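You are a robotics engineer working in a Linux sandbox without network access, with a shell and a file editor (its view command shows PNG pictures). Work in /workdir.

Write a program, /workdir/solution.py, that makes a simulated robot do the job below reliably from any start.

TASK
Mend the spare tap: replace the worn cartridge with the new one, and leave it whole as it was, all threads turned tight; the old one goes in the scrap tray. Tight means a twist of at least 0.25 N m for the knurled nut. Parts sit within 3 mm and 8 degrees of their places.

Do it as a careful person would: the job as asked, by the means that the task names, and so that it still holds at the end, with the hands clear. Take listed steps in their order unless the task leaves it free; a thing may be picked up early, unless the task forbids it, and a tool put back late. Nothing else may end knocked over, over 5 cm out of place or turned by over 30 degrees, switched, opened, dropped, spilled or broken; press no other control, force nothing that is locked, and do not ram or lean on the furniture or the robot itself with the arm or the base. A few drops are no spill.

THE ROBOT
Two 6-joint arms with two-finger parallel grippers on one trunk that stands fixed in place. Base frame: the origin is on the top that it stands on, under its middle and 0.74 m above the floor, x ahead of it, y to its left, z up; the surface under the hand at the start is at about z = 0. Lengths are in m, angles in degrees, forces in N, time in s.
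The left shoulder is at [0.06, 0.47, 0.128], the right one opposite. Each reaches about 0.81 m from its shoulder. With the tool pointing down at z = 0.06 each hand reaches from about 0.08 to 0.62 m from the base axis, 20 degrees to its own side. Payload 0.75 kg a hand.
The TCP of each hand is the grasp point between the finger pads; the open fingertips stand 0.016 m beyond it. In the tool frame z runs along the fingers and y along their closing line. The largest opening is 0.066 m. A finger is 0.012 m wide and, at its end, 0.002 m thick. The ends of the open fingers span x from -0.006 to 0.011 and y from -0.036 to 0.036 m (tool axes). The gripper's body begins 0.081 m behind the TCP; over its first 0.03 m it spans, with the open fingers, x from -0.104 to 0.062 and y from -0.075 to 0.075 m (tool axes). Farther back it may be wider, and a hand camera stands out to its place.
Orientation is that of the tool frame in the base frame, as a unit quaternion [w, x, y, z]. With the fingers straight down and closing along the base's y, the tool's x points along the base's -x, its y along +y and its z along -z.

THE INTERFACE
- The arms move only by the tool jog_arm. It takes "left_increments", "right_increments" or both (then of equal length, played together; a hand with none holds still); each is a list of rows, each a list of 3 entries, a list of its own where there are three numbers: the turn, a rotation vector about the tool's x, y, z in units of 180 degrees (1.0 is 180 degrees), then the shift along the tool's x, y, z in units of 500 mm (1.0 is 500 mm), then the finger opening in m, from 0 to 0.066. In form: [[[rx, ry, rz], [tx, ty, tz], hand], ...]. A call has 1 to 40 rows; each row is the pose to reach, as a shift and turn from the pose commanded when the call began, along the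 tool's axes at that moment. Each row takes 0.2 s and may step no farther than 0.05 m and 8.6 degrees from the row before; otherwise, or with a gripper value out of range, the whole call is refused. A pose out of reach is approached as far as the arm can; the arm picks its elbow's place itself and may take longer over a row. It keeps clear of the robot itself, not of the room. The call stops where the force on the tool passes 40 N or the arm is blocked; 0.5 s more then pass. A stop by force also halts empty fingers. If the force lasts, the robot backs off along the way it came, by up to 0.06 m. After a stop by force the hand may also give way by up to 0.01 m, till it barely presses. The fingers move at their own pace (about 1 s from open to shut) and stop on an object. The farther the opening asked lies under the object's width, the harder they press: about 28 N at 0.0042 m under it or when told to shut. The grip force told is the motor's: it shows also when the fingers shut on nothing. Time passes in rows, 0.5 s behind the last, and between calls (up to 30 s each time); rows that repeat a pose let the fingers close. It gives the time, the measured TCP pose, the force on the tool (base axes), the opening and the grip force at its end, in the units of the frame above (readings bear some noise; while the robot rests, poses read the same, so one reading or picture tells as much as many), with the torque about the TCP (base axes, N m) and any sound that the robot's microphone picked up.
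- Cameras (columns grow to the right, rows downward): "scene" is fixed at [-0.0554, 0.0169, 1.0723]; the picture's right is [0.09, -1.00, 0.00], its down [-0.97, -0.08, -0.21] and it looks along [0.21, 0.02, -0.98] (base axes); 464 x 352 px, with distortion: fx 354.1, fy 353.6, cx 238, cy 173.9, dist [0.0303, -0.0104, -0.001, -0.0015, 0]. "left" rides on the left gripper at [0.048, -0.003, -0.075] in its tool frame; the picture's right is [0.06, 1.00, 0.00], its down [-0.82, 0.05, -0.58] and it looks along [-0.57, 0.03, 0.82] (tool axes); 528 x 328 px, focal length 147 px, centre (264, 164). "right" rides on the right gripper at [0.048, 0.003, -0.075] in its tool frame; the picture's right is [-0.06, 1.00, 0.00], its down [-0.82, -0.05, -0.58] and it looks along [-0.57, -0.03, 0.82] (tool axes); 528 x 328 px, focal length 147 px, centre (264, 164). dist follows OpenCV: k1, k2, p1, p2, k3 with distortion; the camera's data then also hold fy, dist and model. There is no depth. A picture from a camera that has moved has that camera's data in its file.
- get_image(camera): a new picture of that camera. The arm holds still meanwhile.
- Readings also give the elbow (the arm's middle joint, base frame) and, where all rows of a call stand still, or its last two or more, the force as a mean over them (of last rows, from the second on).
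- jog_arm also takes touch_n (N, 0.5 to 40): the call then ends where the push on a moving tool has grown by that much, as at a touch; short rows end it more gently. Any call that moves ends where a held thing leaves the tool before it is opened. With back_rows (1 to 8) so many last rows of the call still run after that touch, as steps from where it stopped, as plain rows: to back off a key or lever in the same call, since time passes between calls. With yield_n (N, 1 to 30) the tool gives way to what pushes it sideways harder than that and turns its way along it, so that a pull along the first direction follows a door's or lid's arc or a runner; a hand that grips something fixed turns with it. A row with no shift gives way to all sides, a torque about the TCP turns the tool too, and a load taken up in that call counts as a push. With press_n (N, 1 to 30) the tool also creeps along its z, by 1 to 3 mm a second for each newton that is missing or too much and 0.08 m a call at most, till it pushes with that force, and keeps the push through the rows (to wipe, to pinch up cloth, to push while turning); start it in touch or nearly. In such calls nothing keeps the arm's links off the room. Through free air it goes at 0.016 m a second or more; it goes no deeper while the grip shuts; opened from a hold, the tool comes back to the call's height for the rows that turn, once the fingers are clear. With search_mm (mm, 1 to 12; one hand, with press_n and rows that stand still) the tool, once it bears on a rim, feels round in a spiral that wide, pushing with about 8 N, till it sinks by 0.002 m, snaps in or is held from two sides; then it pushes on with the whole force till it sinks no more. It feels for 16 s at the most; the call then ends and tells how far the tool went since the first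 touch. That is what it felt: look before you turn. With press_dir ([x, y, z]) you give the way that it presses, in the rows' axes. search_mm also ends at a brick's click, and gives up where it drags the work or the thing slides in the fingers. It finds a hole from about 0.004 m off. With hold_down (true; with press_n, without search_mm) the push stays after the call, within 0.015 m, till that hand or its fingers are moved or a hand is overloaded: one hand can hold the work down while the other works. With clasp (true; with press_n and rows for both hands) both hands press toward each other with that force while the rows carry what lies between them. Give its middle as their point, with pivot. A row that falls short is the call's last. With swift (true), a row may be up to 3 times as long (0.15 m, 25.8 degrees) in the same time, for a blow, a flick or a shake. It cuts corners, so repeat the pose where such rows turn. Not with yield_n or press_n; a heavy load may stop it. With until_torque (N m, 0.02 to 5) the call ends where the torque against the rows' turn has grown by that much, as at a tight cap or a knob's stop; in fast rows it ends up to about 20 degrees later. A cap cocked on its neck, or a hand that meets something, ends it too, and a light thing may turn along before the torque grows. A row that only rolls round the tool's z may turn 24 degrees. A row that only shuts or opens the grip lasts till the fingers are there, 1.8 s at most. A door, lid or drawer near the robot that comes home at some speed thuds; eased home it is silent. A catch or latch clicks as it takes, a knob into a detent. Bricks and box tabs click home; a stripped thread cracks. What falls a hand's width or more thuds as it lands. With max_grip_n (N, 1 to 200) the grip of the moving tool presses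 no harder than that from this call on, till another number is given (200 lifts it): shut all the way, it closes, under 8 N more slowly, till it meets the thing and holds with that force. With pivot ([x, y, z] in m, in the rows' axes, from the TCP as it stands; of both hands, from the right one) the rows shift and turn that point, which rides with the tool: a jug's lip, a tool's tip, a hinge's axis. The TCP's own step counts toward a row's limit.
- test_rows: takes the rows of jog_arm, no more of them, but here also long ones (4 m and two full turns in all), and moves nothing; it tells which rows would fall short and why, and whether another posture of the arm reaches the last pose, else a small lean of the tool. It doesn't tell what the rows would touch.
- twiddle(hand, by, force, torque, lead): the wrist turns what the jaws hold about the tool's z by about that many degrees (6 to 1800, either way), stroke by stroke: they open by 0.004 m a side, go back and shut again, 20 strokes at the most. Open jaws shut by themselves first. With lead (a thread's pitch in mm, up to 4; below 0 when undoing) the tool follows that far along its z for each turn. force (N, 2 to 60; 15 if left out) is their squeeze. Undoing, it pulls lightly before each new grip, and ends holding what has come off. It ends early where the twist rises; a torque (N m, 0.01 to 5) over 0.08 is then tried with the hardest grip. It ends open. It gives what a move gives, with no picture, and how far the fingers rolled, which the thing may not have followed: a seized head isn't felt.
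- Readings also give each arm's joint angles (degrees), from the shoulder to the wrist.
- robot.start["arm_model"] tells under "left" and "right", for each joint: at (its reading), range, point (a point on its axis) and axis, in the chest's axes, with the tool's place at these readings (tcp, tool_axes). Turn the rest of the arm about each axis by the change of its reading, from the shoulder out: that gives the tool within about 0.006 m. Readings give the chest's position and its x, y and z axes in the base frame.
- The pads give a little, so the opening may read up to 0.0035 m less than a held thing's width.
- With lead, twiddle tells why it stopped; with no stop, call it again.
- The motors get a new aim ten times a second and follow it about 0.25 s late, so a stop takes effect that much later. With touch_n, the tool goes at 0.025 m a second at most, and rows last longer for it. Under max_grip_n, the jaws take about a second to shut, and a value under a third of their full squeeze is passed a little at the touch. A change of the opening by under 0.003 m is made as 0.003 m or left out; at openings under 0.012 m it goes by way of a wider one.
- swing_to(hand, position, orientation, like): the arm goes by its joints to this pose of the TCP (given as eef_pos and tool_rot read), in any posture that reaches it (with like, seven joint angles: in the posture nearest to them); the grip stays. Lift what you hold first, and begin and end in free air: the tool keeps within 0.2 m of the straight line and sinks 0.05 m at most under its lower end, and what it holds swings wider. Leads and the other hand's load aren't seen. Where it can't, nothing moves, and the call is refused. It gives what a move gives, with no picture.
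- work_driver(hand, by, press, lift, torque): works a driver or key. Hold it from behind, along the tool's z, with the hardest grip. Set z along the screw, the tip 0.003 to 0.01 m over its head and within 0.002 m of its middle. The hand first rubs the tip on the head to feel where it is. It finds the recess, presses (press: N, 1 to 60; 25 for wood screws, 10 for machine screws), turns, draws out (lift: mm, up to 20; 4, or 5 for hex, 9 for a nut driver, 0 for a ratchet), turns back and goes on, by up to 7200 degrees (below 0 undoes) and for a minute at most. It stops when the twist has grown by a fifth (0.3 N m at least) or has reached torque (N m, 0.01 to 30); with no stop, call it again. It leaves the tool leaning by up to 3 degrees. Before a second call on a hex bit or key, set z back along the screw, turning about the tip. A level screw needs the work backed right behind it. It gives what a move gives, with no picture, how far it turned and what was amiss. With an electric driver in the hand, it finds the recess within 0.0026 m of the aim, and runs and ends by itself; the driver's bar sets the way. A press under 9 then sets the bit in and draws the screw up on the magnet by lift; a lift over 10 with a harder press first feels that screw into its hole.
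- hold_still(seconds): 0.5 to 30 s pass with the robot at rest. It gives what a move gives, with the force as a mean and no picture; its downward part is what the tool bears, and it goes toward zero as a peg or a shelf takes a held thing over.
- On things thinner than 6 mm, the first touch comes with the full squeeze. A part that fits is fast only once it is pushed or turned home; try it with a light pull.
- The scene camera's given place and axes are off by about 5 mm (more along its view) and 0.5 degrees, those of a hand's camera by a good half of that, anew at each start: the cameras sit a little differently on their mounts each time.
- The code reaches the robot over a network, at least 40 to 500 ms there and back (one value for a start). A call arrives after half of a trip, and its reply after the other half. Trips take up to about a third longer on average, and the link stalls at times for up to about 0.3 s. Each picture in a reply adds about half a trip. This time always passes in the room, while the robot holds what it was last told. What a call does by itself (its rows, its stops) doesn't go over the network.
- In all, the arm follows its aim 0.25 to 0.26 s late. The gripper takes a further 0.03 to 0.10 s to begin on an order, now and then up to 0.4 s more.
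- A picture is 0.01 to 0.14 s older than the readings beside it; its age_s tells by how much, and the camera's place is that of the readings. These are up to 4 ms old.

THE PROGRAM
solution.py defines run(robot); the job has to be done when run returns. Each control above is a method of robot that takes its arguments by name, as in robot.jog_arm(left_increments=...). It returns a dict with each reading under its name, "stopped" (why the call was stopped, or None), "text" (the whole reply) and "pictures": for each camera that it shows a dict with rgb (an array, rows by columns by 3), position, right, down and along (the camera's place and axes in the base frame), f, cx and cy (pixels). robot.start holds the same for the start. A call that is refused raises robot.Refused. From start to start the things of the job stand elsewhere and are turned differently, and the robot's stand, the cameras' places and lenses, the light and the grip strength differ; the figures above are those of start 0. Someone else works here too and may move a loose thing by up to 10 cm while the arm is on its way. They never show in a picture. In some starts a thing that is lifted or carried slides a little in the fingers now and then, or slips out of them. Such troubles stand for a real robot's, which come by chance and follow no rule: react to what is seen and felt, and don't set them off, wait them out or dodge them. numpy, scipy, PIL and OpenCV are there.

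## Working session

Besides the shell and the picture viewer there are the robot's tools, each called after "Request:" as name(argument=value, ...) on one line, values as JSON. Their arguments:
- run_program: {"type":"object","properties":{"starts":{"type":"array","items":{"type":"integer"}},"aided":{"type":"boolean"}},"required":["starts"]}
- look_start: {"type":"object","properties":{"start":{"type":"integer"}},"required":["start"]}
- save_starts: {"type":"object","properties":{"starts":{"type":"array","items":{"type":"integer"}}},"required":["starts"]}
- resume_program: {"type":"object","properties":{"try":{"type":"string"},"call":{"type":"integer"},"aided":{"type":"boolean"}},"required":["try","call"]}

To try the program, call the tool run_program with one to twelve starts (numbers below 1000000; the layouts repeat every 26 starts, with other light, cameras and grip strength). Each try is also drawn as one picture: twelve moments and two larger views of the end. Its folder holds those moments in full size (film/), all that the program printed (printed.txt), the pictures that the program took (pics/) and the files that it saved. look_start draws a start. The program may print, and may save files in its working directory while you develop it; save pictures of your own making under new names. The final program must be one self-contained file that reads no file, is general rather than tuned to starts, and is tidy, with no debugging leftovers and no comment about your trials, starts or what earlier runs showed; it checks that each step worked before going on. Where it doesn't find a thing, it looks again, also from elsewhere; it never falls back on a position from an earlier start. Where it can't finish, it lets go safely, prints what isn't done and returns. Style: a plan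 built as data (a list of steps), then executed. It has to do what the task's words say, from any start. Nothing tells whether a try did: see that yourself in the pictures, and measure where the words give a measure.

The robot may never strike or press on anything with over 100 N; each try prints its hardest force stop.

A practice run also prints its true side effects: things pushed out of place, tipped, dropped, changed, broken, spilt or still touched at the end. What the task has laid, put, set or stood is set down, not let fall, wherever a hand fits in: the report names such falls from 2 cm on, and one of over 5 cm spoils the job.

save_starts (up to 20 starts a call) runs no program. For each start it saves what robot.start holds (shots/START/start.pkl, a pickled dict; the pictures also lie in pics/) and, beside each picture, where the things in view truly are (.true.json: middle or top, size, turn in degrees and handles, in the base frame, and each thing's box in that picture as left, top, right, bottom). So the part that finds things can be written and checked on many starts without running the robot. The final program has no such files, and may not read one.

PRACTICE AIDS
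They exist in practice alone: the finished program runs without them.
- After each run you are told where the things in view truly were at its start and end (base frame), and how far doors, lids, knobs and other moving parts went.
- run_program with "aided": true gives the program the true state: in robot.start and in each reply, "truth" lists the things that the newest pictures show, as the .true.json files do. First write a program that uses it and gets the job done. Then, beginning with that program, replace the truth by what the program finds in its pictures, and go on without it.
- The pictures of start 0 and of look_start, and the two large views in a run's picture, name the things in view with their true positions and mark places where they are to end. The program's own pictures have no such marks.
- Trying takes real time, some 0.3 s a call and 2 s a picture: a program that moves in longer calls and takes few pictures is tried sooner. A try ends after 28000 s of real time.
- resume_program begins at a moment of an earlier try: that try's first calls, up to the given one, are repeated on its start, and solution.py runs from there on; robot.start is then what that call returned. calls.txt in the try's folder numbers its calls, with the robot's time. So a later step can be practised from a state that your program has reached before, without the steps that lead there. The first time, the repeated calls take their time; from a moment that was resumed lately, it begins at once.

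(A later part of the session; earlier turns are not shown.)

```bash
cd /workdir && cat src/e_job.py dev/hook.py build.sh tmp/off.py
```

```text
# ---------------------------------------------------------------- the job

Mark = namedtuple('Mark', 'name tint size height yaws least')
PLATE = Mark('tap', (5, 0, 0, 0, -1.1), (.12, .15), .015, range(-42, 43, 6), .15)
SCRAP = Mark('scrap tray', (0, 5, 0, 0, -.5), (.13, .11), .015, range(-45, 46, 15), .3)
PAD = np.array([.002, 0, .009])  # the point of the tool that is to lie on a gripped part's axis
HOVER = .228
SURE = .4


def grasp(place, part, yaw=0., pitch=0.):
    """The tool's pose for gripping a part that stands at place."""
    return place @ shift(z=part.grip) @ pointing_down(yaw, pitch) @ shift(*-PAD)


def raised(place, height):
    return shift(z=height - place[2, 3]) @ place


class Job:
    """What is known of the tap and the loose things, and the steps of the repair."""

    def __init__(self, robot):
        self.robot = robot
        self.left, self.right = Arm(robot, 'left'), Arm(robot, 'right')
        self.main = self.right
        self.mounted = [WORN] + STACK
        self.tap = None
        self.seen = {}
        self.parked = {}
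        self.table = Table()

    # -------------------------------------------- looking

    def clear(self, arm):
        """Takes a hand out of the other's way."""
        home = shift(.3, .39 * arm.outward, .28) @ pointing_down()
        if np.linalg.norm((home - arm.pose)[:3, 3]) > .03:
            arm.travel(home)

    def other(self, arm):
        return self.left if arm is self.right else self.right

    def sightings(self, mark, outlooks):
        """Looks for a patch of colour from one outlook after the other."""
        for arm, x, y in outlooks:
            self.clear(self.other(arm))
            arm.travel(shift(x, y, .27) @ pointing_down(0, -8))
            found = arm.look().patch(mark.tint, mark.size, mark.height, mark.yaws)
            if found.support > mark.least:
                yield found.pose

    def find_tap(self):
        outlooks = [(self.right, .28, -.12), (self.left, .28, .12), (self.right, .2, -.22), (self.left, .36, .16)]
        for guess in self.sightings(PLATE, outlooks):
            arm = self.nearer(guess)
            self.clear(self.other(arm))
            arm.travel(self.within(arm, shift(guess[0, 3], guess[1, 3], .25) @ pointing_down()))
            found = fit_tap(arm.look(), guess, self.mounted, .05, np.arange(-48, 49, 6) - yaw_of(guess))
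            if found.support > SURE:
                self.tap = self.seen[arm.side] = arm.straighten(found.pose)
                self.main = self.nearer(self.tap)
                return
        raise Trouble('the tap is not to be seen')

    def nearer(self, place):
        return self.left if place[1, 3] > 0 else self.right

    def within(self, arm, place):
        """The nearest pose to place that the arm is long enough for."""
        while not arm.spans(place):
            place = shift(*-.01 * arm.wrist(place)[:2]) @ place
        return place

    def see_tap(self, arm, yaw=0., pitch=0.):
        """Brings a hand over the tap and measures the tap from there."""
        self.clear(self.other(arm))
        for reach in .012, .03, .12, .03:
            hover = raised(self.tap @ pointing_down(yaw, pitch), HOVER + (.02 if reach > .1 else 0))
            if np.linalg.norm((hover - arm.pose)[:3, 3]) > .008 or np.linalg.norm(turn_of(inverse(hover) @ arm.pose)) > 5:
                arm.travel(self.within(arm, hover))
            yaws = range(-30, 31, 6) if reach > .1 else (0,)
            found = fit_tap(arm.look(), self.tap, self.mounted, reach, yaws)
            if found.support > SURE:
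                before, self.tap = self.tap, arm.straighten(found.pose)
                if np.linalg.norm((before - self.tap)[:2, 3]) < .012:
                    return
        raise Trouble('the tap does not look as it should')

    def map_table(self):
        arm = self.main
        self.see_tap(arm)
        for x, y, pitch in (.24, .25, -8), (.35, .29, 0):
            arm.travel(shift(x, y * arm.outward, .28) @ pointing_down(0, pitch))
            view = arm.look()
            view.hide(self.tap, tap_model(self.mounted))
            self.table.note(view)

    # -------------------------------------------- taking and setting down

    def take(self, arm, part, place, yaw=0., pitch=0., opening=None, feel=0.):
        """Comes down on a part from above and grips it; with feel, goes that much deeper if nothing stops it."""
        target = grasp(place, part, yaw, pitch)
        arm.opening = opening or min(part.width + .018, OPEN)
        short = arm.lower(shift(z=-feel) @ target) - feel
        if short > .004:
            arm.move(shift(z=.04) @ arm.pose)
            raise Trouble(f'the fingers met something on their way to the {part.name}')
        arm.grip(0.)
        if abs(arm.width - part.width + .001) > .0035:
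            arm.grip(min(arm.width + .018, OPEN))
            arm.move(shift(z=.04) @ arm.pose)
            raise Trouble(f'the fingers did not get the {part.name}')
        arm.part, arm.hold = part, inverse(target) @ place

    def pull(self, arm, part, yaw=0., pitch=0.):
        """Lifts the topmost part off the tap."""
        self.see_tap(arm, yaw, pitch)
        place = self.tap @ shift(z=part.seat + (.0055 if part is NUT else 0))
        self.take(arm, part, place, yaw, pitch, *((.037, .004) if part is RING else ()))
        self.mounted.remove(part)
        arm.move(raised(arm.pose, HOVER + .01), pace=.006)

    def release(self, arm, rise=.05):
        part, arm.part = arm.part, None
        arm.grip(min(part.width + .014, OPEN))
        arm.move(shift(z=rise) @ arm.pose, pace=.01)

    def set_down(self, arm, place):
        """Stands the held part at place, by touch; gives the pose it was left in."""
        target = place @ inverse(arm.hold)
        arm.travel(shift(z=.05) @ target)
        arm.lower(shift(z=-.015) @ target)
        if abs(arm.height - target[2, 3]) > .012:
            arm.move(shift(z=.05) @ arm.pose)
            raise Trouble(f'the {arm.part.name} does not come to rest where it should')
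        left = standing((arm.pose @ arm.hold)[:3, 3], yaw_of(place))
        self.release(arm)
        return left

    def park(self, arm):
        part = arm.part
        parked = [(place, other.solids) for other in STACK for name, place in self.parked.items() if name == other.name]
        for _ in range(3):
            spot = self.table.spot(arm, part, self.tap, parked)
            break
        self.parked[part.name] = self.set_down(arm, spot)
        found = fit_part(arm.look(), self.parked[part.name], part, .012)
        if found.support > SURE:
            self.parked[part.name] = standing(found.pose[:3, 3], yaw_of(found.pose))

    def take_off(self, part):
        arm = self.main
        if part in self.mounted:
            self.pull(arm, part)
        self.park(arm)

    def undo_nut(self):
        arm = self.main
        self.see_tap(arm)
        arm.opening = OPEN
        arm.lower(self.tap @ shift(z=NUT.seat + NUT.grip + PAD[2]) @ pointing_down())
        for _ in range(5):
            arm.wind(150)
            arm.grip(0.)
            arm.roll(-300, -PITCH * 300 / 360)
            arm.grip(.06)
        arm.roll(wrapped(yaw_of(arm.pose @ inverse(pointing_down())) - yaw_of(self.tap)) % 360, pace=23.)
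        arm.move(raised(arm.pose, HOVER))

    def scrap(self):
        arm = self.right
        outlooks = [(arm, .21, -.24), (arm, .28, -.3), (arm, .26, -.14)]
        tray = next(self.sightings(SCRAP, outlooks), None)
        if tray is None:
            raise Trouble('the scrap tray is not to be seen')
        way = (self.tap[:3, 3] - arm.shoulder)
        yaw = math.degrees(math.atan2(way[1], way[0])) - yaw_of(self.tap)
        pitch = next(pitch for pitch in range(0, 60, 5) if arm.spans(raised(self.tap @ pointing_down(yaw, pitch), CRUISE + .01)))
        self.pull(arm, WORN, yaw, pitch)
        way = (tray[:3, 3] - arm.shoulder) * [1, 1, 0]
        bearing = math.degrees(math.atan2(way[1], way[0]))
        further = np.clip(.24 + .2 * math.sin(math.radians(pitch)) - np.linalg.norm(way), 0, .025)
        self.set_down(arm, standing(tray[:3, 3] + UP * .004 + way / np.linalg.norm(way) * further, bearing - yaw))
        arm.look()
        self.clear(arm)


Step = namedtuple('Step', 'words action arguments', defaults=((),))
PLAN = [Step('find the tap', Job.find_tap),
        Step('look for room on the table', Job.map_table),
        Step('take off the mixer handle', Job.take_off, [HANDLE]),
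        Step('take off the dome cover', Job.take_off, [DOME]),
        Step('take off the limiter ring', Job.take_off, [RING]),
        Step('undo the knurled nut', Job.undo_nut),
        Step('take off the knurled nut', Job.take_off, [NUT]),
        Step('take off the thrust washer', Job.take_off, [WASHER]),
        Step('put the worn cartridge in the scrap tray', Job.scrap)]

import pickle, time, base64, zlib, traceback
np.set_printoptions(precision=1, suppress=True, linewidth=220, floatmode='fixed')
LOGF = open('log.txt', 'w')
def log(*a): print(*a, file=LOGF, flush=True)
CALLS = []
class Spy:
    def __init__(s, robot, n=0): s.r = robot; s.n = n; s.start = robot.start; s.Refused = robot.Refused; s.pic = None; s.truth = None; s.clock = 0
    def __getattr__(s, name):
        def call(**kw):
            s.n += 1; r = getattr(s.r, name)(**kw); s.kw = {k: v for k, v in kw.items() if 'increments' not in k}
            if name == 'get_image': s.pic = r['pictures'][kw['camera']]; s.truth = r.get('truth')
            if name in ('jog_arm', 'hold_still'): CALLS.append((s.n, {k: v[-1] if 'increments' in k else v for k, v in kw.items()}, {k: v for k, v in r.items() if k not in ('pictures', 'truth')}))
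            if name == 'test_rows': log('  #%d test' % s.n, r['text'][:200])
            s.clock = r.get('clock', s.clock)
            return r
        return call
def brief(a, tag=''):
    L = a.reply; h = a.side; P = a.pose
    extra = [l for l in L['text'].split('\n') if not l.startswith(('left_', 'right_', 'chest', 'clock', 'right joints', 'left joints', 'stops so far'))]
    log('  #%d %.0fs %s%s' % (a.robot.n, L['clock'], h[0], tag), P[:3, 3] * 1000, 'yaw %.1f' % yaw_of(P @ inverse(pointing_down())), 'lean', lean_of(P @ turn([180, 0, 0]))[:2], 'F', L[h + '_force'], 'Tz', L[h + '_ft_torque'][2], 'w %.1f' % (L[h + '_width'] * 1000), 'g', L[h + '_grip_force'], a.robot.kw or '', extra or '')
_note = Arm.note
def note(a, r):
    _note(a, r)
    if hasattr(a, 'mount'): brief(a)
Arm.note = note
_look = Arm.look
JOB = [None]
PARTS = {p.name: p for p in STACK + [WORN, NEW]}
def state(job):
    d = {k: v for k, v in job.__dict__.items() if k not in ('robot', 'left', 'right', 'main', 'table', 'mounted')}
    d['main'] = job.main.side; d['mounted'] = [p.name for p in job.mounted]; d['table'] = {k: np.packbits(v) for k, v in job.table.__dict__.items()}
    for h in ('left', 'right'): d[h] = {k: (v.name if k == 'part' and v else v) for k, v in getattr(job, h).__dict__.items() if k not in ('robot', 'reply')}
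    return d
def restore(robot, d):
    job = Job.__new__(Job); job.__dict__.update(d); job.robot = robot
    for h in ('left', 'right'):
        a = Arm.__new__(Arm); a.__dict__.update(d[h]); a.robot = robot; a.part = PARTS.get(a.part); setattr(job, h, a)
    job.main = getattr(job, d['main']); job.mounted = [PARTS[n] for n in d['mounted']]; job.table = Table()
    for k, v in d['table'].items(): setattr(job.table, k, np.unpackbits(v)[:TABLE[..., 0].size].reshape(TABLE.shape[:2]).astype(bool))
    return job
LAST = {}
def look(a):
    v = _look(a); s = a.robot; LAST['arm'] = a
    pickle.dump(dict(pic=s.pic, truth=s.truth, side=a.side, pose=a.pose, mount=a.mount, width=a.width, state=state(JOB[0]) if JOB[0] else None), open('v%03d.pkl' % s.n, 'wb'))
    log('  #%d look' % s.n, '; '.join('%s %s y%s t%s' % (t['name'].split()[-1] if 'cartridge' not in t['name'] else t['name'].split()[0], [round(x * 1000) for x in t['centre']], t.get('yaw'), t.get('tilt')) for t in s.truth or [] if 'centre' in t and t['name'].split()[-1] not in ('leaflet', 'napkin', 'basket') and t['name'] != 'parts tray'))
    return v
Arm.look = look
def logged(name):
    f = globals()[name]
    def g(*a, **k):
        r = f(*a, **k); P = r.pose
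        log('     %s %.2f' % (name, r.support), P[:3, 3] * 1000, 'yaw %.1f' % yaw_of(P), 'lean', lean_of(P)[:2], *(['top', carried(P, UP * .15) * 1000, 'armlean', turn_of(pose(LAST['arm'].lean))[:2]] if name == 'fit_tap' else []))
        FITS.append((LAST['arm'].robot.n, name, P, r.support, [x.name for x in a if isinstance(x, Part)])); pickle.dump(FITS, open('fits.pkl', 'wb'))
        return r
    globals()[name] = g
FITS = []
for _n in [n for n in globals() if n.startswith('fit_')]: logged(_n)
RESUME = None; UNTIL = 99; EXTRA = None
def run(robot):
    first = 0
    if RESUME:
        n, first, d = pickle.loads(zlib.decompress(base64.b64decode(RESUME))); robot = Spy(robot, n); job = restore(robot, d)
    else:
        robot = Spy(robot); job = Job(robot)
    JOB[0] = job
    try:
        for number, step in list(enumerate(PLAN))[first:UNTIL]:
            log('== step %d at call %d: %s' % (number, robot.n, step.words)); pickle.dump((robot.n, number, state(job)), open('s%02d.pkl' % number, 'wb'))
            for attempt in range(3):
                try:
                    step.action(job, *step.arguments); break
                except Trouble as t:
                    log('!! TROUBLE', t); print('step %d #%d: %s' % (number, robot.n, t))
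            else:
                print('GAVE UP'); return
        pickle.dump((robot.n, min(UNTIL, len(PLAN)), state(job)), open('s%02d.pkl' % min(UNTIL, len(PLAN)), 'wb'))
        if EXTRA: EXTRA(job)
    except Exception:
        log(traceback.format_exc()); print(traceback.format_exc()[-900:])
    pickle.dump((CALLS, robot.start.get('arm_model')), open('calls.pkl', 'wb'))
    print('END', robot.n)
#!/bin/bash
# build.sh [state file] [until] [extra file]
cd /workdir
cat src/*.py dev/hook.py > solution.py
if [ -n "$1" ] && [ "$1" != - ]; then python3 -c "
import sys,zlib,base64,pickle
b=open('$1','rb').read(); print('RESUME = %r' % base64.b64encode(zlib.compress(b)).decode()); print('call', pickle.loads(b)[0], file=sys.stderr)" >> solution.py; fi
[ -n "$2" ] && echo "UNTIL = $2" >> solution.py
[ -n "$3" ] && cat $3 >> solution.py
python3 -m py_compile solution.py
import sys, pickle, glob, json, time
from PIL import Image
for _f in sorted(glob.glob('/workdir/src/*.py')): exec(open(_f).read())
np.set_printoptions(precision=2,suppress=True,linewidth=220,floatmode='fixed',sign=' ')
def qpose(rd,h):
    q=rd[h+'_tool_rot']; return pose(Rotation.from_quat([q[1],q[2],q[3],q[0]]).as_matrix(),rd[h+'_eef_pos'])
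def overlay(v,rgb,items,s=3,box=(150,10,380,230),title=''):
    im=((rgb/255.)**.7*255).astype(np.uint8); im=cv2.resize(im,None,fx=s,fy=s,interpolation=cv2.INTER_CUBIC)
    for place,solids in items:
      P,px,nr,ct,ow=v.edges(place,solids)
      if not len(P): continue
      ms,ws=v.nearest_edge(px,nr,ct,1.5)
      for q,m,w in zip(px,ms,ws):
        c=(0,255,0) if w>.25 and abs(m)<.5 else (255,255,0) if w>.25 and abs(m)<1 else (255,0,255)
        cv2.circle(im,tuple(np.round(((q+.5)*s-.5)*8).astype(int)),7,c,-1,cv2.LINE_AA,3)
    im=np.ascontiguousarray(im[box[1]*s:box[3]*s,box[0]*s:box[2]*s]); cv2.putText(im,title,(3,14),0,.5,(0,255,255),1); return im
def grid(ims,n,out='/workdir/tmp/a.png'):
    h=max(i.shape[0] for i in ims); w=max(i.shape[1] for i in ims)
    W=np.zeros((h*((len(ims)+n-1)//n),w*n,3),np.uint8)
    for k,i in enumerate(ims): W[k//n*h:k//n*h+i.shape[0],k%n*w:k%n*w+i.shape[1]]=i
    Image.fromarray(W).save(out)
def start_truth(s):
    T={}
    for f in glob.glob(f'/workdir/shots/{s%26}/pics/*.true.json'):
        for t in json.load(open(f))['things']:
            if 'centre' in t: T[t['name']]=t
    y=T['spare tap']['yaw']+90; a=np.array(T['spare tap']['centre'][:2])+.03*np.array([np.cos(np.radians(y)),np.sin(np.radians(y))])
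    P={k:standing([*t['centre'][:2],0],t.get('yaw',0)+90) for k,t in T.items()}; P['tap']=standing([*a,0],y); return P
def load(f):
    d=pickle.load(open(f,'rb')); v=View(d['pic']); v.camera=d['pose']@d['mount']; v.hide(d['pose'],fingers(d['width'])); v.rgb=d['pic']['rgb']; v.d=d; v.tool=d['pose']; return v
def looks(run,s): return sorted(glob.glob(f'/workdir/runs/{run:03d}_start{s}/v*.pkl'))
```

```bash
cd /workdir && ls runs/ | tail -30 && ls runs/020_start49 | head -60 && cat runs/020_start49/log.txt | cut -c1-260 | sed -n 1,140p
```

```text
017_start0
017_start12
017_start5
018_start26
018_start27
018_start28
018_start29
018_start30
018_start31
018_start38
018_start40
018_start41
018_start45
018_start46
018_start49
019_start28
019_start36
019_start38
019_start40
019_start41
019_start43
019_start45
019_start49
020_start26
020_start28
020_start38
020_start49
021_start28
021_start31
021_start49
calls.txt
film
film.png
fits.pkl
log.txt
pics
printed.txt
s00.pkl
s01.pkl
s02.pkl
s03.pkl
s04.pkl
s05.pkl
s06.pkl
s07.pkl
s08.pkl
s09.pkl
solution.py
v005.pkl
v010.pkl
v013.pkl
v016.pkl
v019.pkl
v022.pkl
v031.pkl
v052.pkl
v055.pkl
v082.pkl
v085.pkl
v111.pkl
v114.pkl
v150.pkl
v179.pkl
v182.pkl
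v203.pkl
v232.pkl
v237.pkl
v240.pkl
v267.pkl
== step 0 at call 0: find the tap
  #1 3s l [299.2 391.6 291.2] yaw 0.2 lean [ 0.1 -0.3] F [2.3, -1.5, 2.7] Tz 0.0 w 66.0 g 0.0  
  #2 4s l [300.8 390.2 280.2] yaw -0.0 lean [ 0.5 -0.1] F [3.0, -0.7, 1.7] Tz 0.02 w 66.0 g 0.0  
  #3 5s r [ 280.7 -121.1  317.8] yaw -0.3 lean [-0.0 -7.7] F [-3.4, -4.7, -3.6] Tz -0.03 w 66.0 g 0.0  
  #4 6s r [ 282.3 -116.1  262.2] yaw -0.1 lean [ 0.6 -8.7] F [3.2, 5.5, 2.2] Tz 0.03 w 66.0 g 0.0  
  #5 look tap [227, 28, 67] y-84.0 t0; new [126, 178, 41] y-88.0 t0; handle [226, 28, 177] y-84.0 t3; cover [257, 31, 139] y-84.0 t0; tray [144, -208, 13] y-99.0 t0
  #6 9s r [ 299.0 -391.7  293.8] yaw 0.0 lean [-1.3  0.0] F [1.9, 0.6, 1.7] Tz 0.02 w 66.0 g 0.0  
  #7 10s r [ 299.4 -391.8  281.4] yaw 0.1 lean [ 0.1 -0.1] F [3.0, 0.6, 1.8] Tz 0.03 w 66.0 g 0.1  
  #8 14s l [260.9  24.3 261.2] yaw -0.2 lean [-0.2  0.6] F [-2.1, 6.3, -3.2] Tz -0.01 w 66.0 g 0.0  
  #9 15s l [261.8  21.3 242.7] yaw 0.0 lean [-1.3 -0.1] F [2.0, -6.3, 3.4] Tz -0.07 w 66.0 g 0.1  
  #10 look tap [227, 28, 67] y-84.0 t0; new [126, 178, 41] y-88.0 t0; handle [226, 28, 177] y-84.0 t3; cover [257, 31, 139] y-84.0 t0; tray [144, -208, 13] y-99.0 t0
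     fit_tap 0.75 [256.5  25.9   0.9] yaw 7.4 lean [ 0.8 -0.1] top [256.9  28.0 150.9] armlean [0.0 0.0]
== step 1 at call 10: look for room on the table
  #11 16s l [256.7  28.6 240.2] yaw 7.0 lean [-0.2  0.0] F [3.4, -7.1, 2.8] Tz 0.03 w 66.0 g 0.2  
  #12 17s l [256.0  28.6 226.5] yaw 7.8 lean [-0.2 -0.3] F [3.8, -6.8, 2.5] Tz 0.02 w 66.0 g 0.2  
  #13 look tap [227, 28, 67] y-84.0 t0; new [126, 178, 41] y-88.0 t0; handle [226, 28, 177] y-84.0 t3; cover [257, 31, 139] y-84.0 t0; tray [144, -208, 13] y-99.0 t0
     fit_tap 0.74 [256.8  29.5   3.4] yaw 6.9 lean [0.4 0.2] top [256.3  30.5 153.4] armlean [ 0.8 -0.1]
  #14 20s l [240.6 250.1 296.5] yaw 0.3 lean [ 1.5 -7.5] F [1.5, -2.1, 1.9] Tz 0.03 w 66.0 g 0.0  
  #15 21s l [238.4 252.7 280.7] yaw 0.1 lean [-0.0 -8.3] F [2.4, -2.4, 1.6] Tz -0.04 w 66.0 g 0.0  
  #16 look tap [227, 28, 67] y-84.0 t0; new [126, 178, 41] y-88.0 t0; handle [226, 28, 177] y-84.0 t3; cover [257, 31, 139] y-84.0 t0; tray [144, -208, 13] y-99.0 t0
  #17 23s l [345.7 291.4 292.5] yaw 0.1 lean [ 0.1 -0.4] F [-3.5, 0.6, -1.9] Tz -0.01 w 66.0 g 0.0  
  #18 24s l [352.1 289.3 283.3] yaw -0.5 lean [0.4 1.0] F [0.7, -0.9, 1.0] Tz 0.02 w 66.0 g 0.1  
  #19 look tap [227, 28, 67] y-84.0 t0; new [126, 178, 41] y-88.0 t0; handle [226, 28, 177] y-84.0 t3; cover [257, 31, 139] y-84.0 t0; tray [144, -208, 13] y-99.0 t0
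== step 2 at call 19: take off the mixer handle
  #20 27s l [257.0  31.8 235.3] yaw 6.6 lean [-0.6  0.1] F [-1.9, 5.1, -2.2] Tz 0.03 w 66.0 g 0.1  
  #21 28s l [257.4  29.2 220.3] yaw 7.3 lean [-0.7 -0.3] F [3.0, -5.5, 2.7] Tz -0.03 w 66.0 g 0.0  
  #22 look tap [227, 28, 67] y-84.0 t0; new [126, 178, 41] y-88.0 t0; handle [226, 28, 177] y-84.0 t3; cover [257, 31, 139] y-84.0 t0; tray [144, -208, 13] y-99.0 t0
     fit_tap 0.66 [256.3  29.8   0.5] yaw 6.9 lean [ 0.3 -0.1] top [256.7  30.6 150.5] armlean [1.2 0.1]
  #23 29s l [257.9  29.8 207.7] yaw 7.3 lean [-0.8 -0.1] F [3.0, -5.9, 1.7] Tz 0.02 w 55.9 g 0.1  
  #24 30s l [259.3  30.3 200.7] yaw 6.9 lean [-0.2  0.0] F [3.2, -6.5, 3.3] Tz 0.0 w 55.9 g 0.1  
  #25 31s l [259.1  30.5 194.7] yaw 6.9 lean [-0.2  0.0] F [1.8, -7.1, 1.7] Tz 0.01 w 55.9 g 0.0  
  #26 32s l [258.5  31.3 192.1] yaw 6.9 lean [0.0 0.0] F [2.8, -5.6, 1.8] Tz -0.02 w 55.9 g 0.0  
  #27 32s l [258.7  31.2 190.8] yaw 6.9 lean [0.3 0.2] F [2.9, -5.4, 2.1] Tz 0.01 w 55.9 g 0.0  
  #28 33s l [259.1  31.4 190.9] yaw 7.0 lean [ 0.6 -0.1] F [1.5, -3.9, 0.9] Tz 0.0 w 55.9 g 0.1  
  #29 34s l [259.8  31.7 190.8] yaw 6.8 lean [0.5 0.1] F [0.8, -3.3, 1.2] Tz 0.01 w 55.9 g 0.0  
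  #30 35s l [258.9  34.1 234.3] yaw 6.8 lean [0.9 0.3] F [-2.7, 4.7, -2.9] Tz 0.0 w 55.9 g 0.1  
!! TROUBLE the fingers met something on their way to the mixer handle
  #31 look tap [227, 28, 67] y-84.0 t0; new [126, 178, 41] y-88.0 t0; handle [226, 28, 177] y-84.0 t3; cover [257, 31, 139] y-84.0 t0; tray [144, -208, 13] y-99.0 t0
     fit_tap 0.72 [256.7  30.8   0.0] yaw 6.7 lean [-0.1 -0.1] top [257.0  30.6 150.0] armlean [ 1.5 -0.1]
  #32 36s l [259.8  32.1 226.5] yaw 6.8 lean [0.2 0.1] F [-0.2, 0.5, 0.1] Tz -0.01 w 55.9 g 0.2  
  #33 37s l [259.7  30.5 215.7] yaw 6.5 lean [0.1 0.0] F [1.0, -1.5, 1.0] Tz -0.01 w 55.9 g 0.0  
  #34 38s l [259.7  30.1 202.5] yaw 6.7 lean [-0.3 -0.1] F [2.4, -3.9, 1.3] Tz -0.03 w 55.9 g 0.0  
  #35 39s l [259.1  30.3 192.7] yaw 6.5 lean [-0.6 -0.2] F [1.6, -3.9, 2.3] Tz 0.0 w 55.9 g 0.0  
  #36 40s l [259.3  29.8 188.0] yaw 6.5 lean [-0.5 -0.2] F [2.3, -5.5, 2.0] Tz 0.01 w 55.9 g 0.1  
  #37 41s l [258.3  30.5 183.3] yaw 6.9 lean [-0.3  0.0] F [2.6, -5.4, 1.6] Tz 0.01 w 55.9 g 0.0  
  #38 42s l [258.1  30.2 183.4] yaw 7.0 lean [-0.1 -0.1] F [3.5, -7.5, 1.0] Tz 0.01 w 36.9 g 32.0  
  #39 45s l [256.9  32.4 246.4] yaw 6.8 lean [0.7 0.4] F [-2.2, 5.3, -5.1] Tz 0.0 w 36.9 g 32.2  
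  #40 48s l [365.6 298.0 236.4] yaw 0.6 lean [-0.2 -1.0] F [3.6, -2.9, 1.0] Tz -0.02 w 36.9 g 31.9  
  #41 49s l [366.2 298.9  73.8] yaw -0.5 lean [0.6 0.6] F [0.1, 0.0, 0.1] Tz -0.02 w 36.9 g 31.9  
  #42 50s l [365.1 299.9  63.8] yaw -0.2 lean [0.4 0.3] F [-0.4, 0.2, 0.8] Tz 0.01 w 36.9 g 32.7  
  #43 51s l [366.5 299.9  54.6] yaw -0.0 lean [0.4 0.3] F [0.3, -0.5, 1.3] Tz 0.0 w 36.9 g 32.3  
  #44 52s l [366.3 301.4  43.7] yaw -0.0 lean [-0.2  0.2] F [0.9, -0.8, 2.4] Tz 0.01 w 36.9 g 31.4  
  #45 53s l [365.6 299.8  33.9] yaw -0.1 lean [-0.2  0.1] F [-0.1, -0.1, 1.1] Tz -0.03 w 36.9 g 31.6  
  #46 54s l [364.6 300.3  24.0] yaw -0.1 lean [-0.2  0.1] F [0.7, -0.1, 1.8] Tz -0.04 w 36.9 g 32.2  
  #47 54s l [365.1 299.4  17.8] yaw -0.1 lean [-0.1  0.1] F [1.0, -0.4, 1.8] Tz -0.03 w 36.9 g 32.1  
  #48 55s l [365.4 299.4  16.6] yaw 0.3 lean [ 0.3 -0.2] F [-4.3, 2.4, 15.5] Tz -0.02 w 36.9 g 32.1  
  #49 56s l [365.4 299.4  16.4] yaw 0.7 lean [0.5 0.7] F [-5.7, 2.8, 27.0] Tz 0.15 w 36.9 g 32.5  
  #50 58s l [365.0 296.4  17.2] yaw 0.3 lean [0.5 0.9] F [1.9, -2.8, 1.7] Tz 0.03 w 51.5 g 0.1  
  #51 60s l [360.8 301.2  49.0] yaw 0.1 lean [-0.6 -1.1] F [-0.4, -1.0, -2.8] Tz 0.02 w 51.7 g 0.0  
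  #52 look tap [227, 28, 67] y-84.0 t0; new [126, 178, 41] y-88.0 t0; handle [333, 300, 12] y-90.0 t0; cover [257, 31, 139] y-84.0 t0; tray [144, -208, 13] y-99.0 t0
     fit_part 0.94 [362.6 300.0   1.5] yaw 0.3 lean [-0.1 -2.2]
== step 3 at call 52: take off the dome cover
  #53 64s l [253.4  31.4 244.2] yaw 6.3 lean [0.0 1.0] F [-2.9, 4.6, -3.2] Tz -0.05 w 51.7 g 0.0  
  #54 65s l [258.9  30.5 231.6] yaw 7.0 lean [0.3 0.4] F [0.8, -0.8, 1.9] Tz -0.01 w 51.7 g 0.2  
  #55 look tap [227, 28, 67] y-84.0 t0; new [126, 178, 41] y-88.0 t0; ring [257, 31, 152] y-84.0 t0; handle [333, 300, 12] y-90.0 t0; cover [257, 31, 139] y-84.0 t0; worn [256, 31, 144] y-84.0 t0; tray [144, -208, 13] y-99.0 t0
     fit_tap 0.81 [257.1  31.0  -1.2] yaw 7.2 lean [-0.2 -0.0] top [257.2  30.5 148.8] armlean [ 1.4 -0.2]
  #56 67s l [259.8  30.1 219.7] yaw 7.1 lean [0.1 0.1] F [-0.2, 0.5, 1.4] Tz 0.01 w 65.8 g 0.2  
  #57 68s l [260.4  29.8 209.3] yaw 7.1 lean [-0.2 -0.1] F [0.5, -2.2, 2.0] Tz -0.01 w 65.8 g 0.0  
  #58 69s l [260.1  29.9 194.9] yaw 7.1 lean [-0.5 -0.3] F [0.8, -4.2, 1.5] Tz 0.0 w 65.8 g 0.1  
  #59 70s l [259.4  29.9 178.7] yaw 7.1 lean [-0.8 -0.4] F [3.3, -6.9, 0.3] Tz -0.01 w 65.8 g 0.1  
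  #60 70s l [259.9  30.3 168.2] yaw 7.1 lean [-0.6 -0.1] F [3.2, -6.8, 1.3] Tz -0.02 w 65.8 g 0.0  
  #61 71s l [259.4  30.5 159.7] yaw 7.1 lean [-0.2  0.1] F [1.8, -5.6, 1.4] Tz 0.02 w 65.8 g 0.1  
  #62 72s l [259.7  29.6 157.2] yaw 7.1 lean [0.2 0.2] F [2.1, -4.7, 1.6] Tz 0.0 w 65.8 g 0.0  
  #63 73s l [259.5  30.2 152.6] yaw 7.1 lean [0.1 0.1] F [1.7, -4.8, 1.3] Tz 0.02 w 65.8 g 0.0  
  #64 74s l [258.6  30.2 148.9] yaw 7.2 lean [ 0.1 -0.0] F [2.8, -5.9, 0.6] Tz -0.01 w 65.8 g 0.1  
  #65 75s l [258.0  30.1 147.8] yaw 7.5 lean [ 0.3 -0.1] F [2.5, -5.5, 1.2] Tz 0.0 w 65.8 g 0.1  
  #66 76s l [257.6  31.4 143.8] yaw 7.5 lean [ 0.1 -0.2] F [3.1, -6.3, -0.4] Tz 0.01 w 65.8 g 0.1  
  #67 77s l [257.5  31.2 143.9] yaw 7.1 lean [ 0.2 -0.2] F [2.2, -5.8, -0.1] Tz 0.03 w 52.0 g 31.0  ['heard: pop']
  #68 81s l [256.9  33.1 245.8] yaw 6.9 lean [1.1 0.4] F [-2.8, 4.8, -4.2] Tz 0.02 w 52.0 g 32.2  
  #69 83s l [315.8 171.5 233.7] yaw 0.4 lean [-0.9 -0.8] F [2.9, -3.8, 2.4] Tz -0.03 w 52.0 g 32.3  
  #70 85s l [313.4 174.3  91.4] yaw 0.1 lean [1.1 1.0] F [0.6, 0.1, 1.2] Tz 0.01 w 52.0 g 32.1  
  #71 86s l [313.4 174.5  79.1] yaw -0.5 lean [0.2 0.2] F [-1.2, 0.7, 0.5] Tz -0.01 w 52.0 g 31.7  
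  #72 87s l [315.2 172.5  70.6] yaw -0.2 lean [0.2 0.2] F [-1.2, 1.0, 1.3] Tz -0.04 w 52.0 g 31.9  
  #73 88s l [314.6 173.4  60.6] yaw -0.0 lean [0.2 0.2] F [-0.2, -0.6, 1.2] Tz 0.0 w 52.0 g 32.0  
  #74 89s l [314.9 173.1  51.2] yaw -0.0 lean [0.2 0.2] F [0.8, 0.3, 1.0] Tz -0.01 w 52.0 g 31.8  
  #75 90s l [314.5 174.7  41.6] yaw 0.6 lean [ 0.1 -0.3] F [-0.3, -0.5, 1.3] Tz 0.0 w 52.0 g 32.0  
  #76 90s l [314.7 174.9  32.6] yaw 0.2 lean [-0.1 -0.4] F [0.0, -0.7, 0.5] Tz 0.01 w 52.0 g 32.0  
  #77 91s l [314.6 174.2  28.4] yaw -0.2 lean [0.0 0.1] F [0.8, 0.6, 8.1] Tz -0.01 w 52.0 g 31.9  
  #78 92s l [314.6 174.1  28.2] yaw -0.2 lean [0.2 0.3] F [-2.7, 3.9, 19.7] Tz -0.04 w 52.0 g 32.3  
  #79 93s l [314.8 174.4  27.2] yaw -0.2 lean [0.3 0.6] F [-5.7, 8.2, 24.2] Tz -0.02 w 52.0 g 32.0  
  #80 95s l [314.9 174.4  27.4] yaw -0.1 lean [0.3 0.7] F [-0.5, 1.0, 0.2] Tz -0.02 w 66.0 g 0.1  
  #81 96s l [310.9 176.8  55.3] yaw -0.2 lean [-1.2 -0.9] F [-0.3, -0.6, -2.5] Tz 0.04 w 66.0 g 0.1  
  #82 look tap [227, 28, 67] y-84.0 t0; new [126, 178, 41] y-88.0 t0; handle [333, 300, 12] y-90.0 t0; cover [313, 176, 24] y-91.0 t0; tray [144, -208, 13] y-99.0 t0
     fit_part 0.75 [314.3 174.5  -0.9] yaw -0.0 lean [-0.0  0.1]
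== step 4 at call 82: take off the limiter ring
  #83 100s l [257.1  31.2 248.8] yaw 7.3 lean [0.7 0.7] F [-1.5, 4.9, -3.0] Tz 0.03 w 66.0 g 0.0  
  #84 101s l [258.0  29.5 231.4] yaw 7.3 lean [0.0 0.4] F [0.2, -1.8, 1.2] Tz -0.01 w 66.0 g 0.1  
  #85 look tap [227, 28, 67] y-84.0 t0; new [126, 178, 41] y-88.0 t0; ring [257, 31, 152] y-84.0 t0; handle [333, 300, 12] y-90.0 t0; nut [257, 31, 135] y-84.0 t0; cover [313, 176, 24] y-91.0 t0; worn [256, 31, 144] y-84.0 t0; tray [144, -208, 13] y-99.0 t0
     fit_tap 0.90 [257.8  31.1   3.6] yaw 7.2 lean [-0.4  0.7] top [256.0  30.0 153.6] armlean [ 1.2 -0.2]
  #86 102s l [257.8  29.7 218.1] yaw 7.1 lean [-0.3 -0.7] F [1.1, -2.6, 2.3] Tz 0.03 w 36.9 g 0.0  
  #87 103s l [257.4  29.1 201.2] yaw 7.0 lean [-0.9 -0.5] F [2.6, -6.6, 1.4] Tz -0.02 w 36.9 g 0.2  
  #88 104s l [257.5  29.3 189.9] yaw 7.0 lean [-0.5 -0.2] F [3.5, -6.0, 1.5] Tz 0.0 w 36.9 g 0.1  
  #89 105s l [257.5  28.2 181.5] yaw 7.4 lean [-0.0  0.2] F [3.6, -6.8, 2.0] Tz -0.01 w 36.9 g 0.0  
  #90 106s l [256.8  29.0 175.1] yaw 7.1 lean [-0.0 -0.1] F [2.7, -6.1, 1.6] Tz 0.02 w 36.9 g 0.1  
  #91 106s l [256.3  29.3 172.9] yaw 7.0 lean [ 0.1 -0.1] F [2.9, -5.5, 2.1] Tz 0.02 w 36.9 g 0.1  
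  #92 107s l [256.5  29.3 172.0] yaw 7.2 lean [ 0.1 -0.1] F [2.2, -5.0, 1.2] Tz 0.0 w 36.9 g 0.0  
  #93 108s l [256.5  29.6 168.6] yaw 7.2 lean [-0.0 -0.1] F [2.7, -5.8, 0.8] Tz -0.02 w 36.9 g 0.1  
  #94 109s l [256.6  29.3 166.9] yaw 7.2 lean [0.2 0.1] F [1.7, -4.7, 1.1] Tz 0.01 w 36.9 g 0.1  
  #95 110s l [256.7  29.0 166.4] yaw 7.2 lean [0.2 0.1] F [2.7, -5.8, 1.5] Tz -0.02 w 36.9 g 0.0  
  #96 111s l [256.7  29.8 164.8] yaw 7.3 lean [0.2 0.1] F [2.0, -6.2, 3.6] Tz 0.04 w 36.9 g 0.0  
  #97 112s l [257.1  30.2 164.9] yaw 7.2 lean [0.1 0.3] F [0.9, -1.5, 1.0] Tz 0.02 w 27.3 g 31.8  
  #98 115s l [256.6  32.0 243.8] yaw 7.3 lean [0.9 0.4] F [-1.6, 5.2, -2.7] Tz -0.01 w 27.3 g 31.7  
  #99 118s l [423.5 300.5 234.6] yaw 0.0 lean [ 0.1 -0.6] F [-1.4, 0.0, -1.2] Tz -0.03 w 27.3 g 32.2  
  #100 120s l [424.8 299.8  77.9] yaw 0.1 lean [0.6 0.6] F [-0.6, -1.0, 1.5] Tz -0.02 w 27.3 g 31.8  
  #101 121s l [422.4 298.9  66.9] yaw -0.5 lean [0.1 0.4] F [0.5, 0.0, 1.9] Tz 0.01 w 27.3 g 32.6  
  #102 122s l [421.9 299.4  57.7] yaw -0.0 lean [-0.1 -0.0] F [0.3, 0.6, 0.5] Tz 0.02 w 27.3 g 32.2  
  #103 123s l [421.7 299.3  46.8] yaw -0.0 lean [-0.1 -0.1] F [0.5, 0.4, 1.4] Tz 0.0 w 27.3 g 32.2  
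  #104 124s l [422.2 299.6  37.4] yaw 0.1 lean [-0.1 -0.0] F [0.1, -0.4, 1.2] Tz 0.05 w 27.3 g 32.2  
  #105 124s l [422.1 300.2  26.6] yaw -0.0 lean [ 0.1 -0.0] F [0.5, 0.4, 1.5] Tz 0.0 w 27.3 g 32.1  
  #106 125s l [423.3 300.4  18.7] yaw 0.2 lean [0.3 0.2] F [0.0, 0.0, 2.0] Tz 0.02 w 27.3 g 32.0  
  #107 126s l [423.0 300.5  16.7] yaw -0.0 lean [0.0 0.3] F [-2.3, 1.3, 9.8] Tz 0.06 w 27.3 g 31.6  
  #108 127s l [423.0 300.4  16.6] yaw -0.0 lean [0.0 0.4] F [-5.3, 2.0, 19.9] Tz 0.02 w 27.3 g 31.7  
  #109 129s l [422.5 298.1  16.4] yaw -0.2 lean [0.1 0.4] F [-0.5, -1.3, 0.4] Tz 0.02 w 42.1 g 0.0  
  #110 131s l [417.0 301.1  44.7] yaw -0.3 lean [-0.8 -1.5] F [0.2, 0.0, -2.8] Tz -0.01 w 42.1 g 0.0  
  #111 look tap [227, 28, 67] y-84.0 t0; new [126, 178, 41] y-88.0 t0; ring [422, 301, 4] y-91.0 t0; handle [333, 300, 12] y-90.0 t0; cover [313, 176, 24] y-91.0 t0; tray [144, -208, 13] y-99.0 t0
     fit_part 0.89 [422.3 300.7   1.7] yaw -0.0 lean [ 0.0 -0.1]
== step 5 at call 111: undo the knurled nut
  #112 136s l [254.4  29.5 247.2] yaw 7.2 lean [0.0 1.4] F [-2.0, 4.9, -2.8] Tz -0.05 w 42.1 g 0.0  
  #113 137s l [258.1  28.8 228.6] yaw 7.4 lean [-0.1  0.0] F [0.8, -2.6, 1.6] Tz 0.02 w 42.1 g 0.0  
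  #114 look tap [227, 28, 67] y-84.0 t0; new [126, 178, 41] y-88.0 t0; handle [333, 300, 12] y-90.0 t0; nut [257, 31, 135] y-84.0 t0; cover [313, 176, 24] y-91.0 t0; worn [256, 31, 144] y-84.0 t0; tray [144, -208, 13] y-99.0 t0
     fit_tap 0.88 [254.6  29.4   2.8] yaw 7.2 lean [ 0.1 -0.2] top [255.1  29.6 152.8] armlean [0.8 0.5]
  #115 138s l [257.7  28.7 210.6] yaw 7.3 lean [-1.0 -0.3] F [2.5, -6.4, 2.4] Tz 0.01 w 66.0 g 0.1  
  #116 139s l [256.1  29.3 198.4] yaw 7.2 lean [-0.5 -0.1] F [1.8, -6.1, 1.6] Tz 0.04 w 66.0 g 0.0  
  #117 140s l [255.4  29.4 187.2] yaw 7.0 lean [-0.2 -0.0] F [3.0, -6.4, 1.2] Tz -0.01 w 66.0 g 0.1  
  #118 141s l [254.8  29.4 178.0] yaw 7.0 lean [-0.1 -0.2] F [3.2, -6.1, 0.4] Tz -0.01 w 66.0 g 0.1  
  #119 142s l [254.5  29.3 168.9] yaw 7.0 lean [ 0.1 -0.1] F [3.0, -5.5, 1.7] Tz -0.02 w 66.0 g 0.2  
  #120 143s l [255.1  28.6 160.2] yaw 7.4 lean [0.2 0.1] F [2.8, -5.3, 1.0] Tz 0.0 w 66.0 g 0.0  
  #121 144s l [254.7  29.3 155.8] yaw 7.4 lean [0.2 0.1] F [3.1, -5.3, 0.6] Tz 0.04 w 66.0 g 0.0  
  #122 144s l [254.8  29.5 152.8] yaw 7.2 lean [0.2 0.1] F [2.6, -5.7, 0.6] Tz 0.01 w 66.0 g 0.0  
  #123 145s l [255.0  29.7 152.8] yaw 6.6 lean [0.2 0.1] F [1.3, -2.6, 1.5] Tz -0.02 w 66.0 g 0.0  
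```

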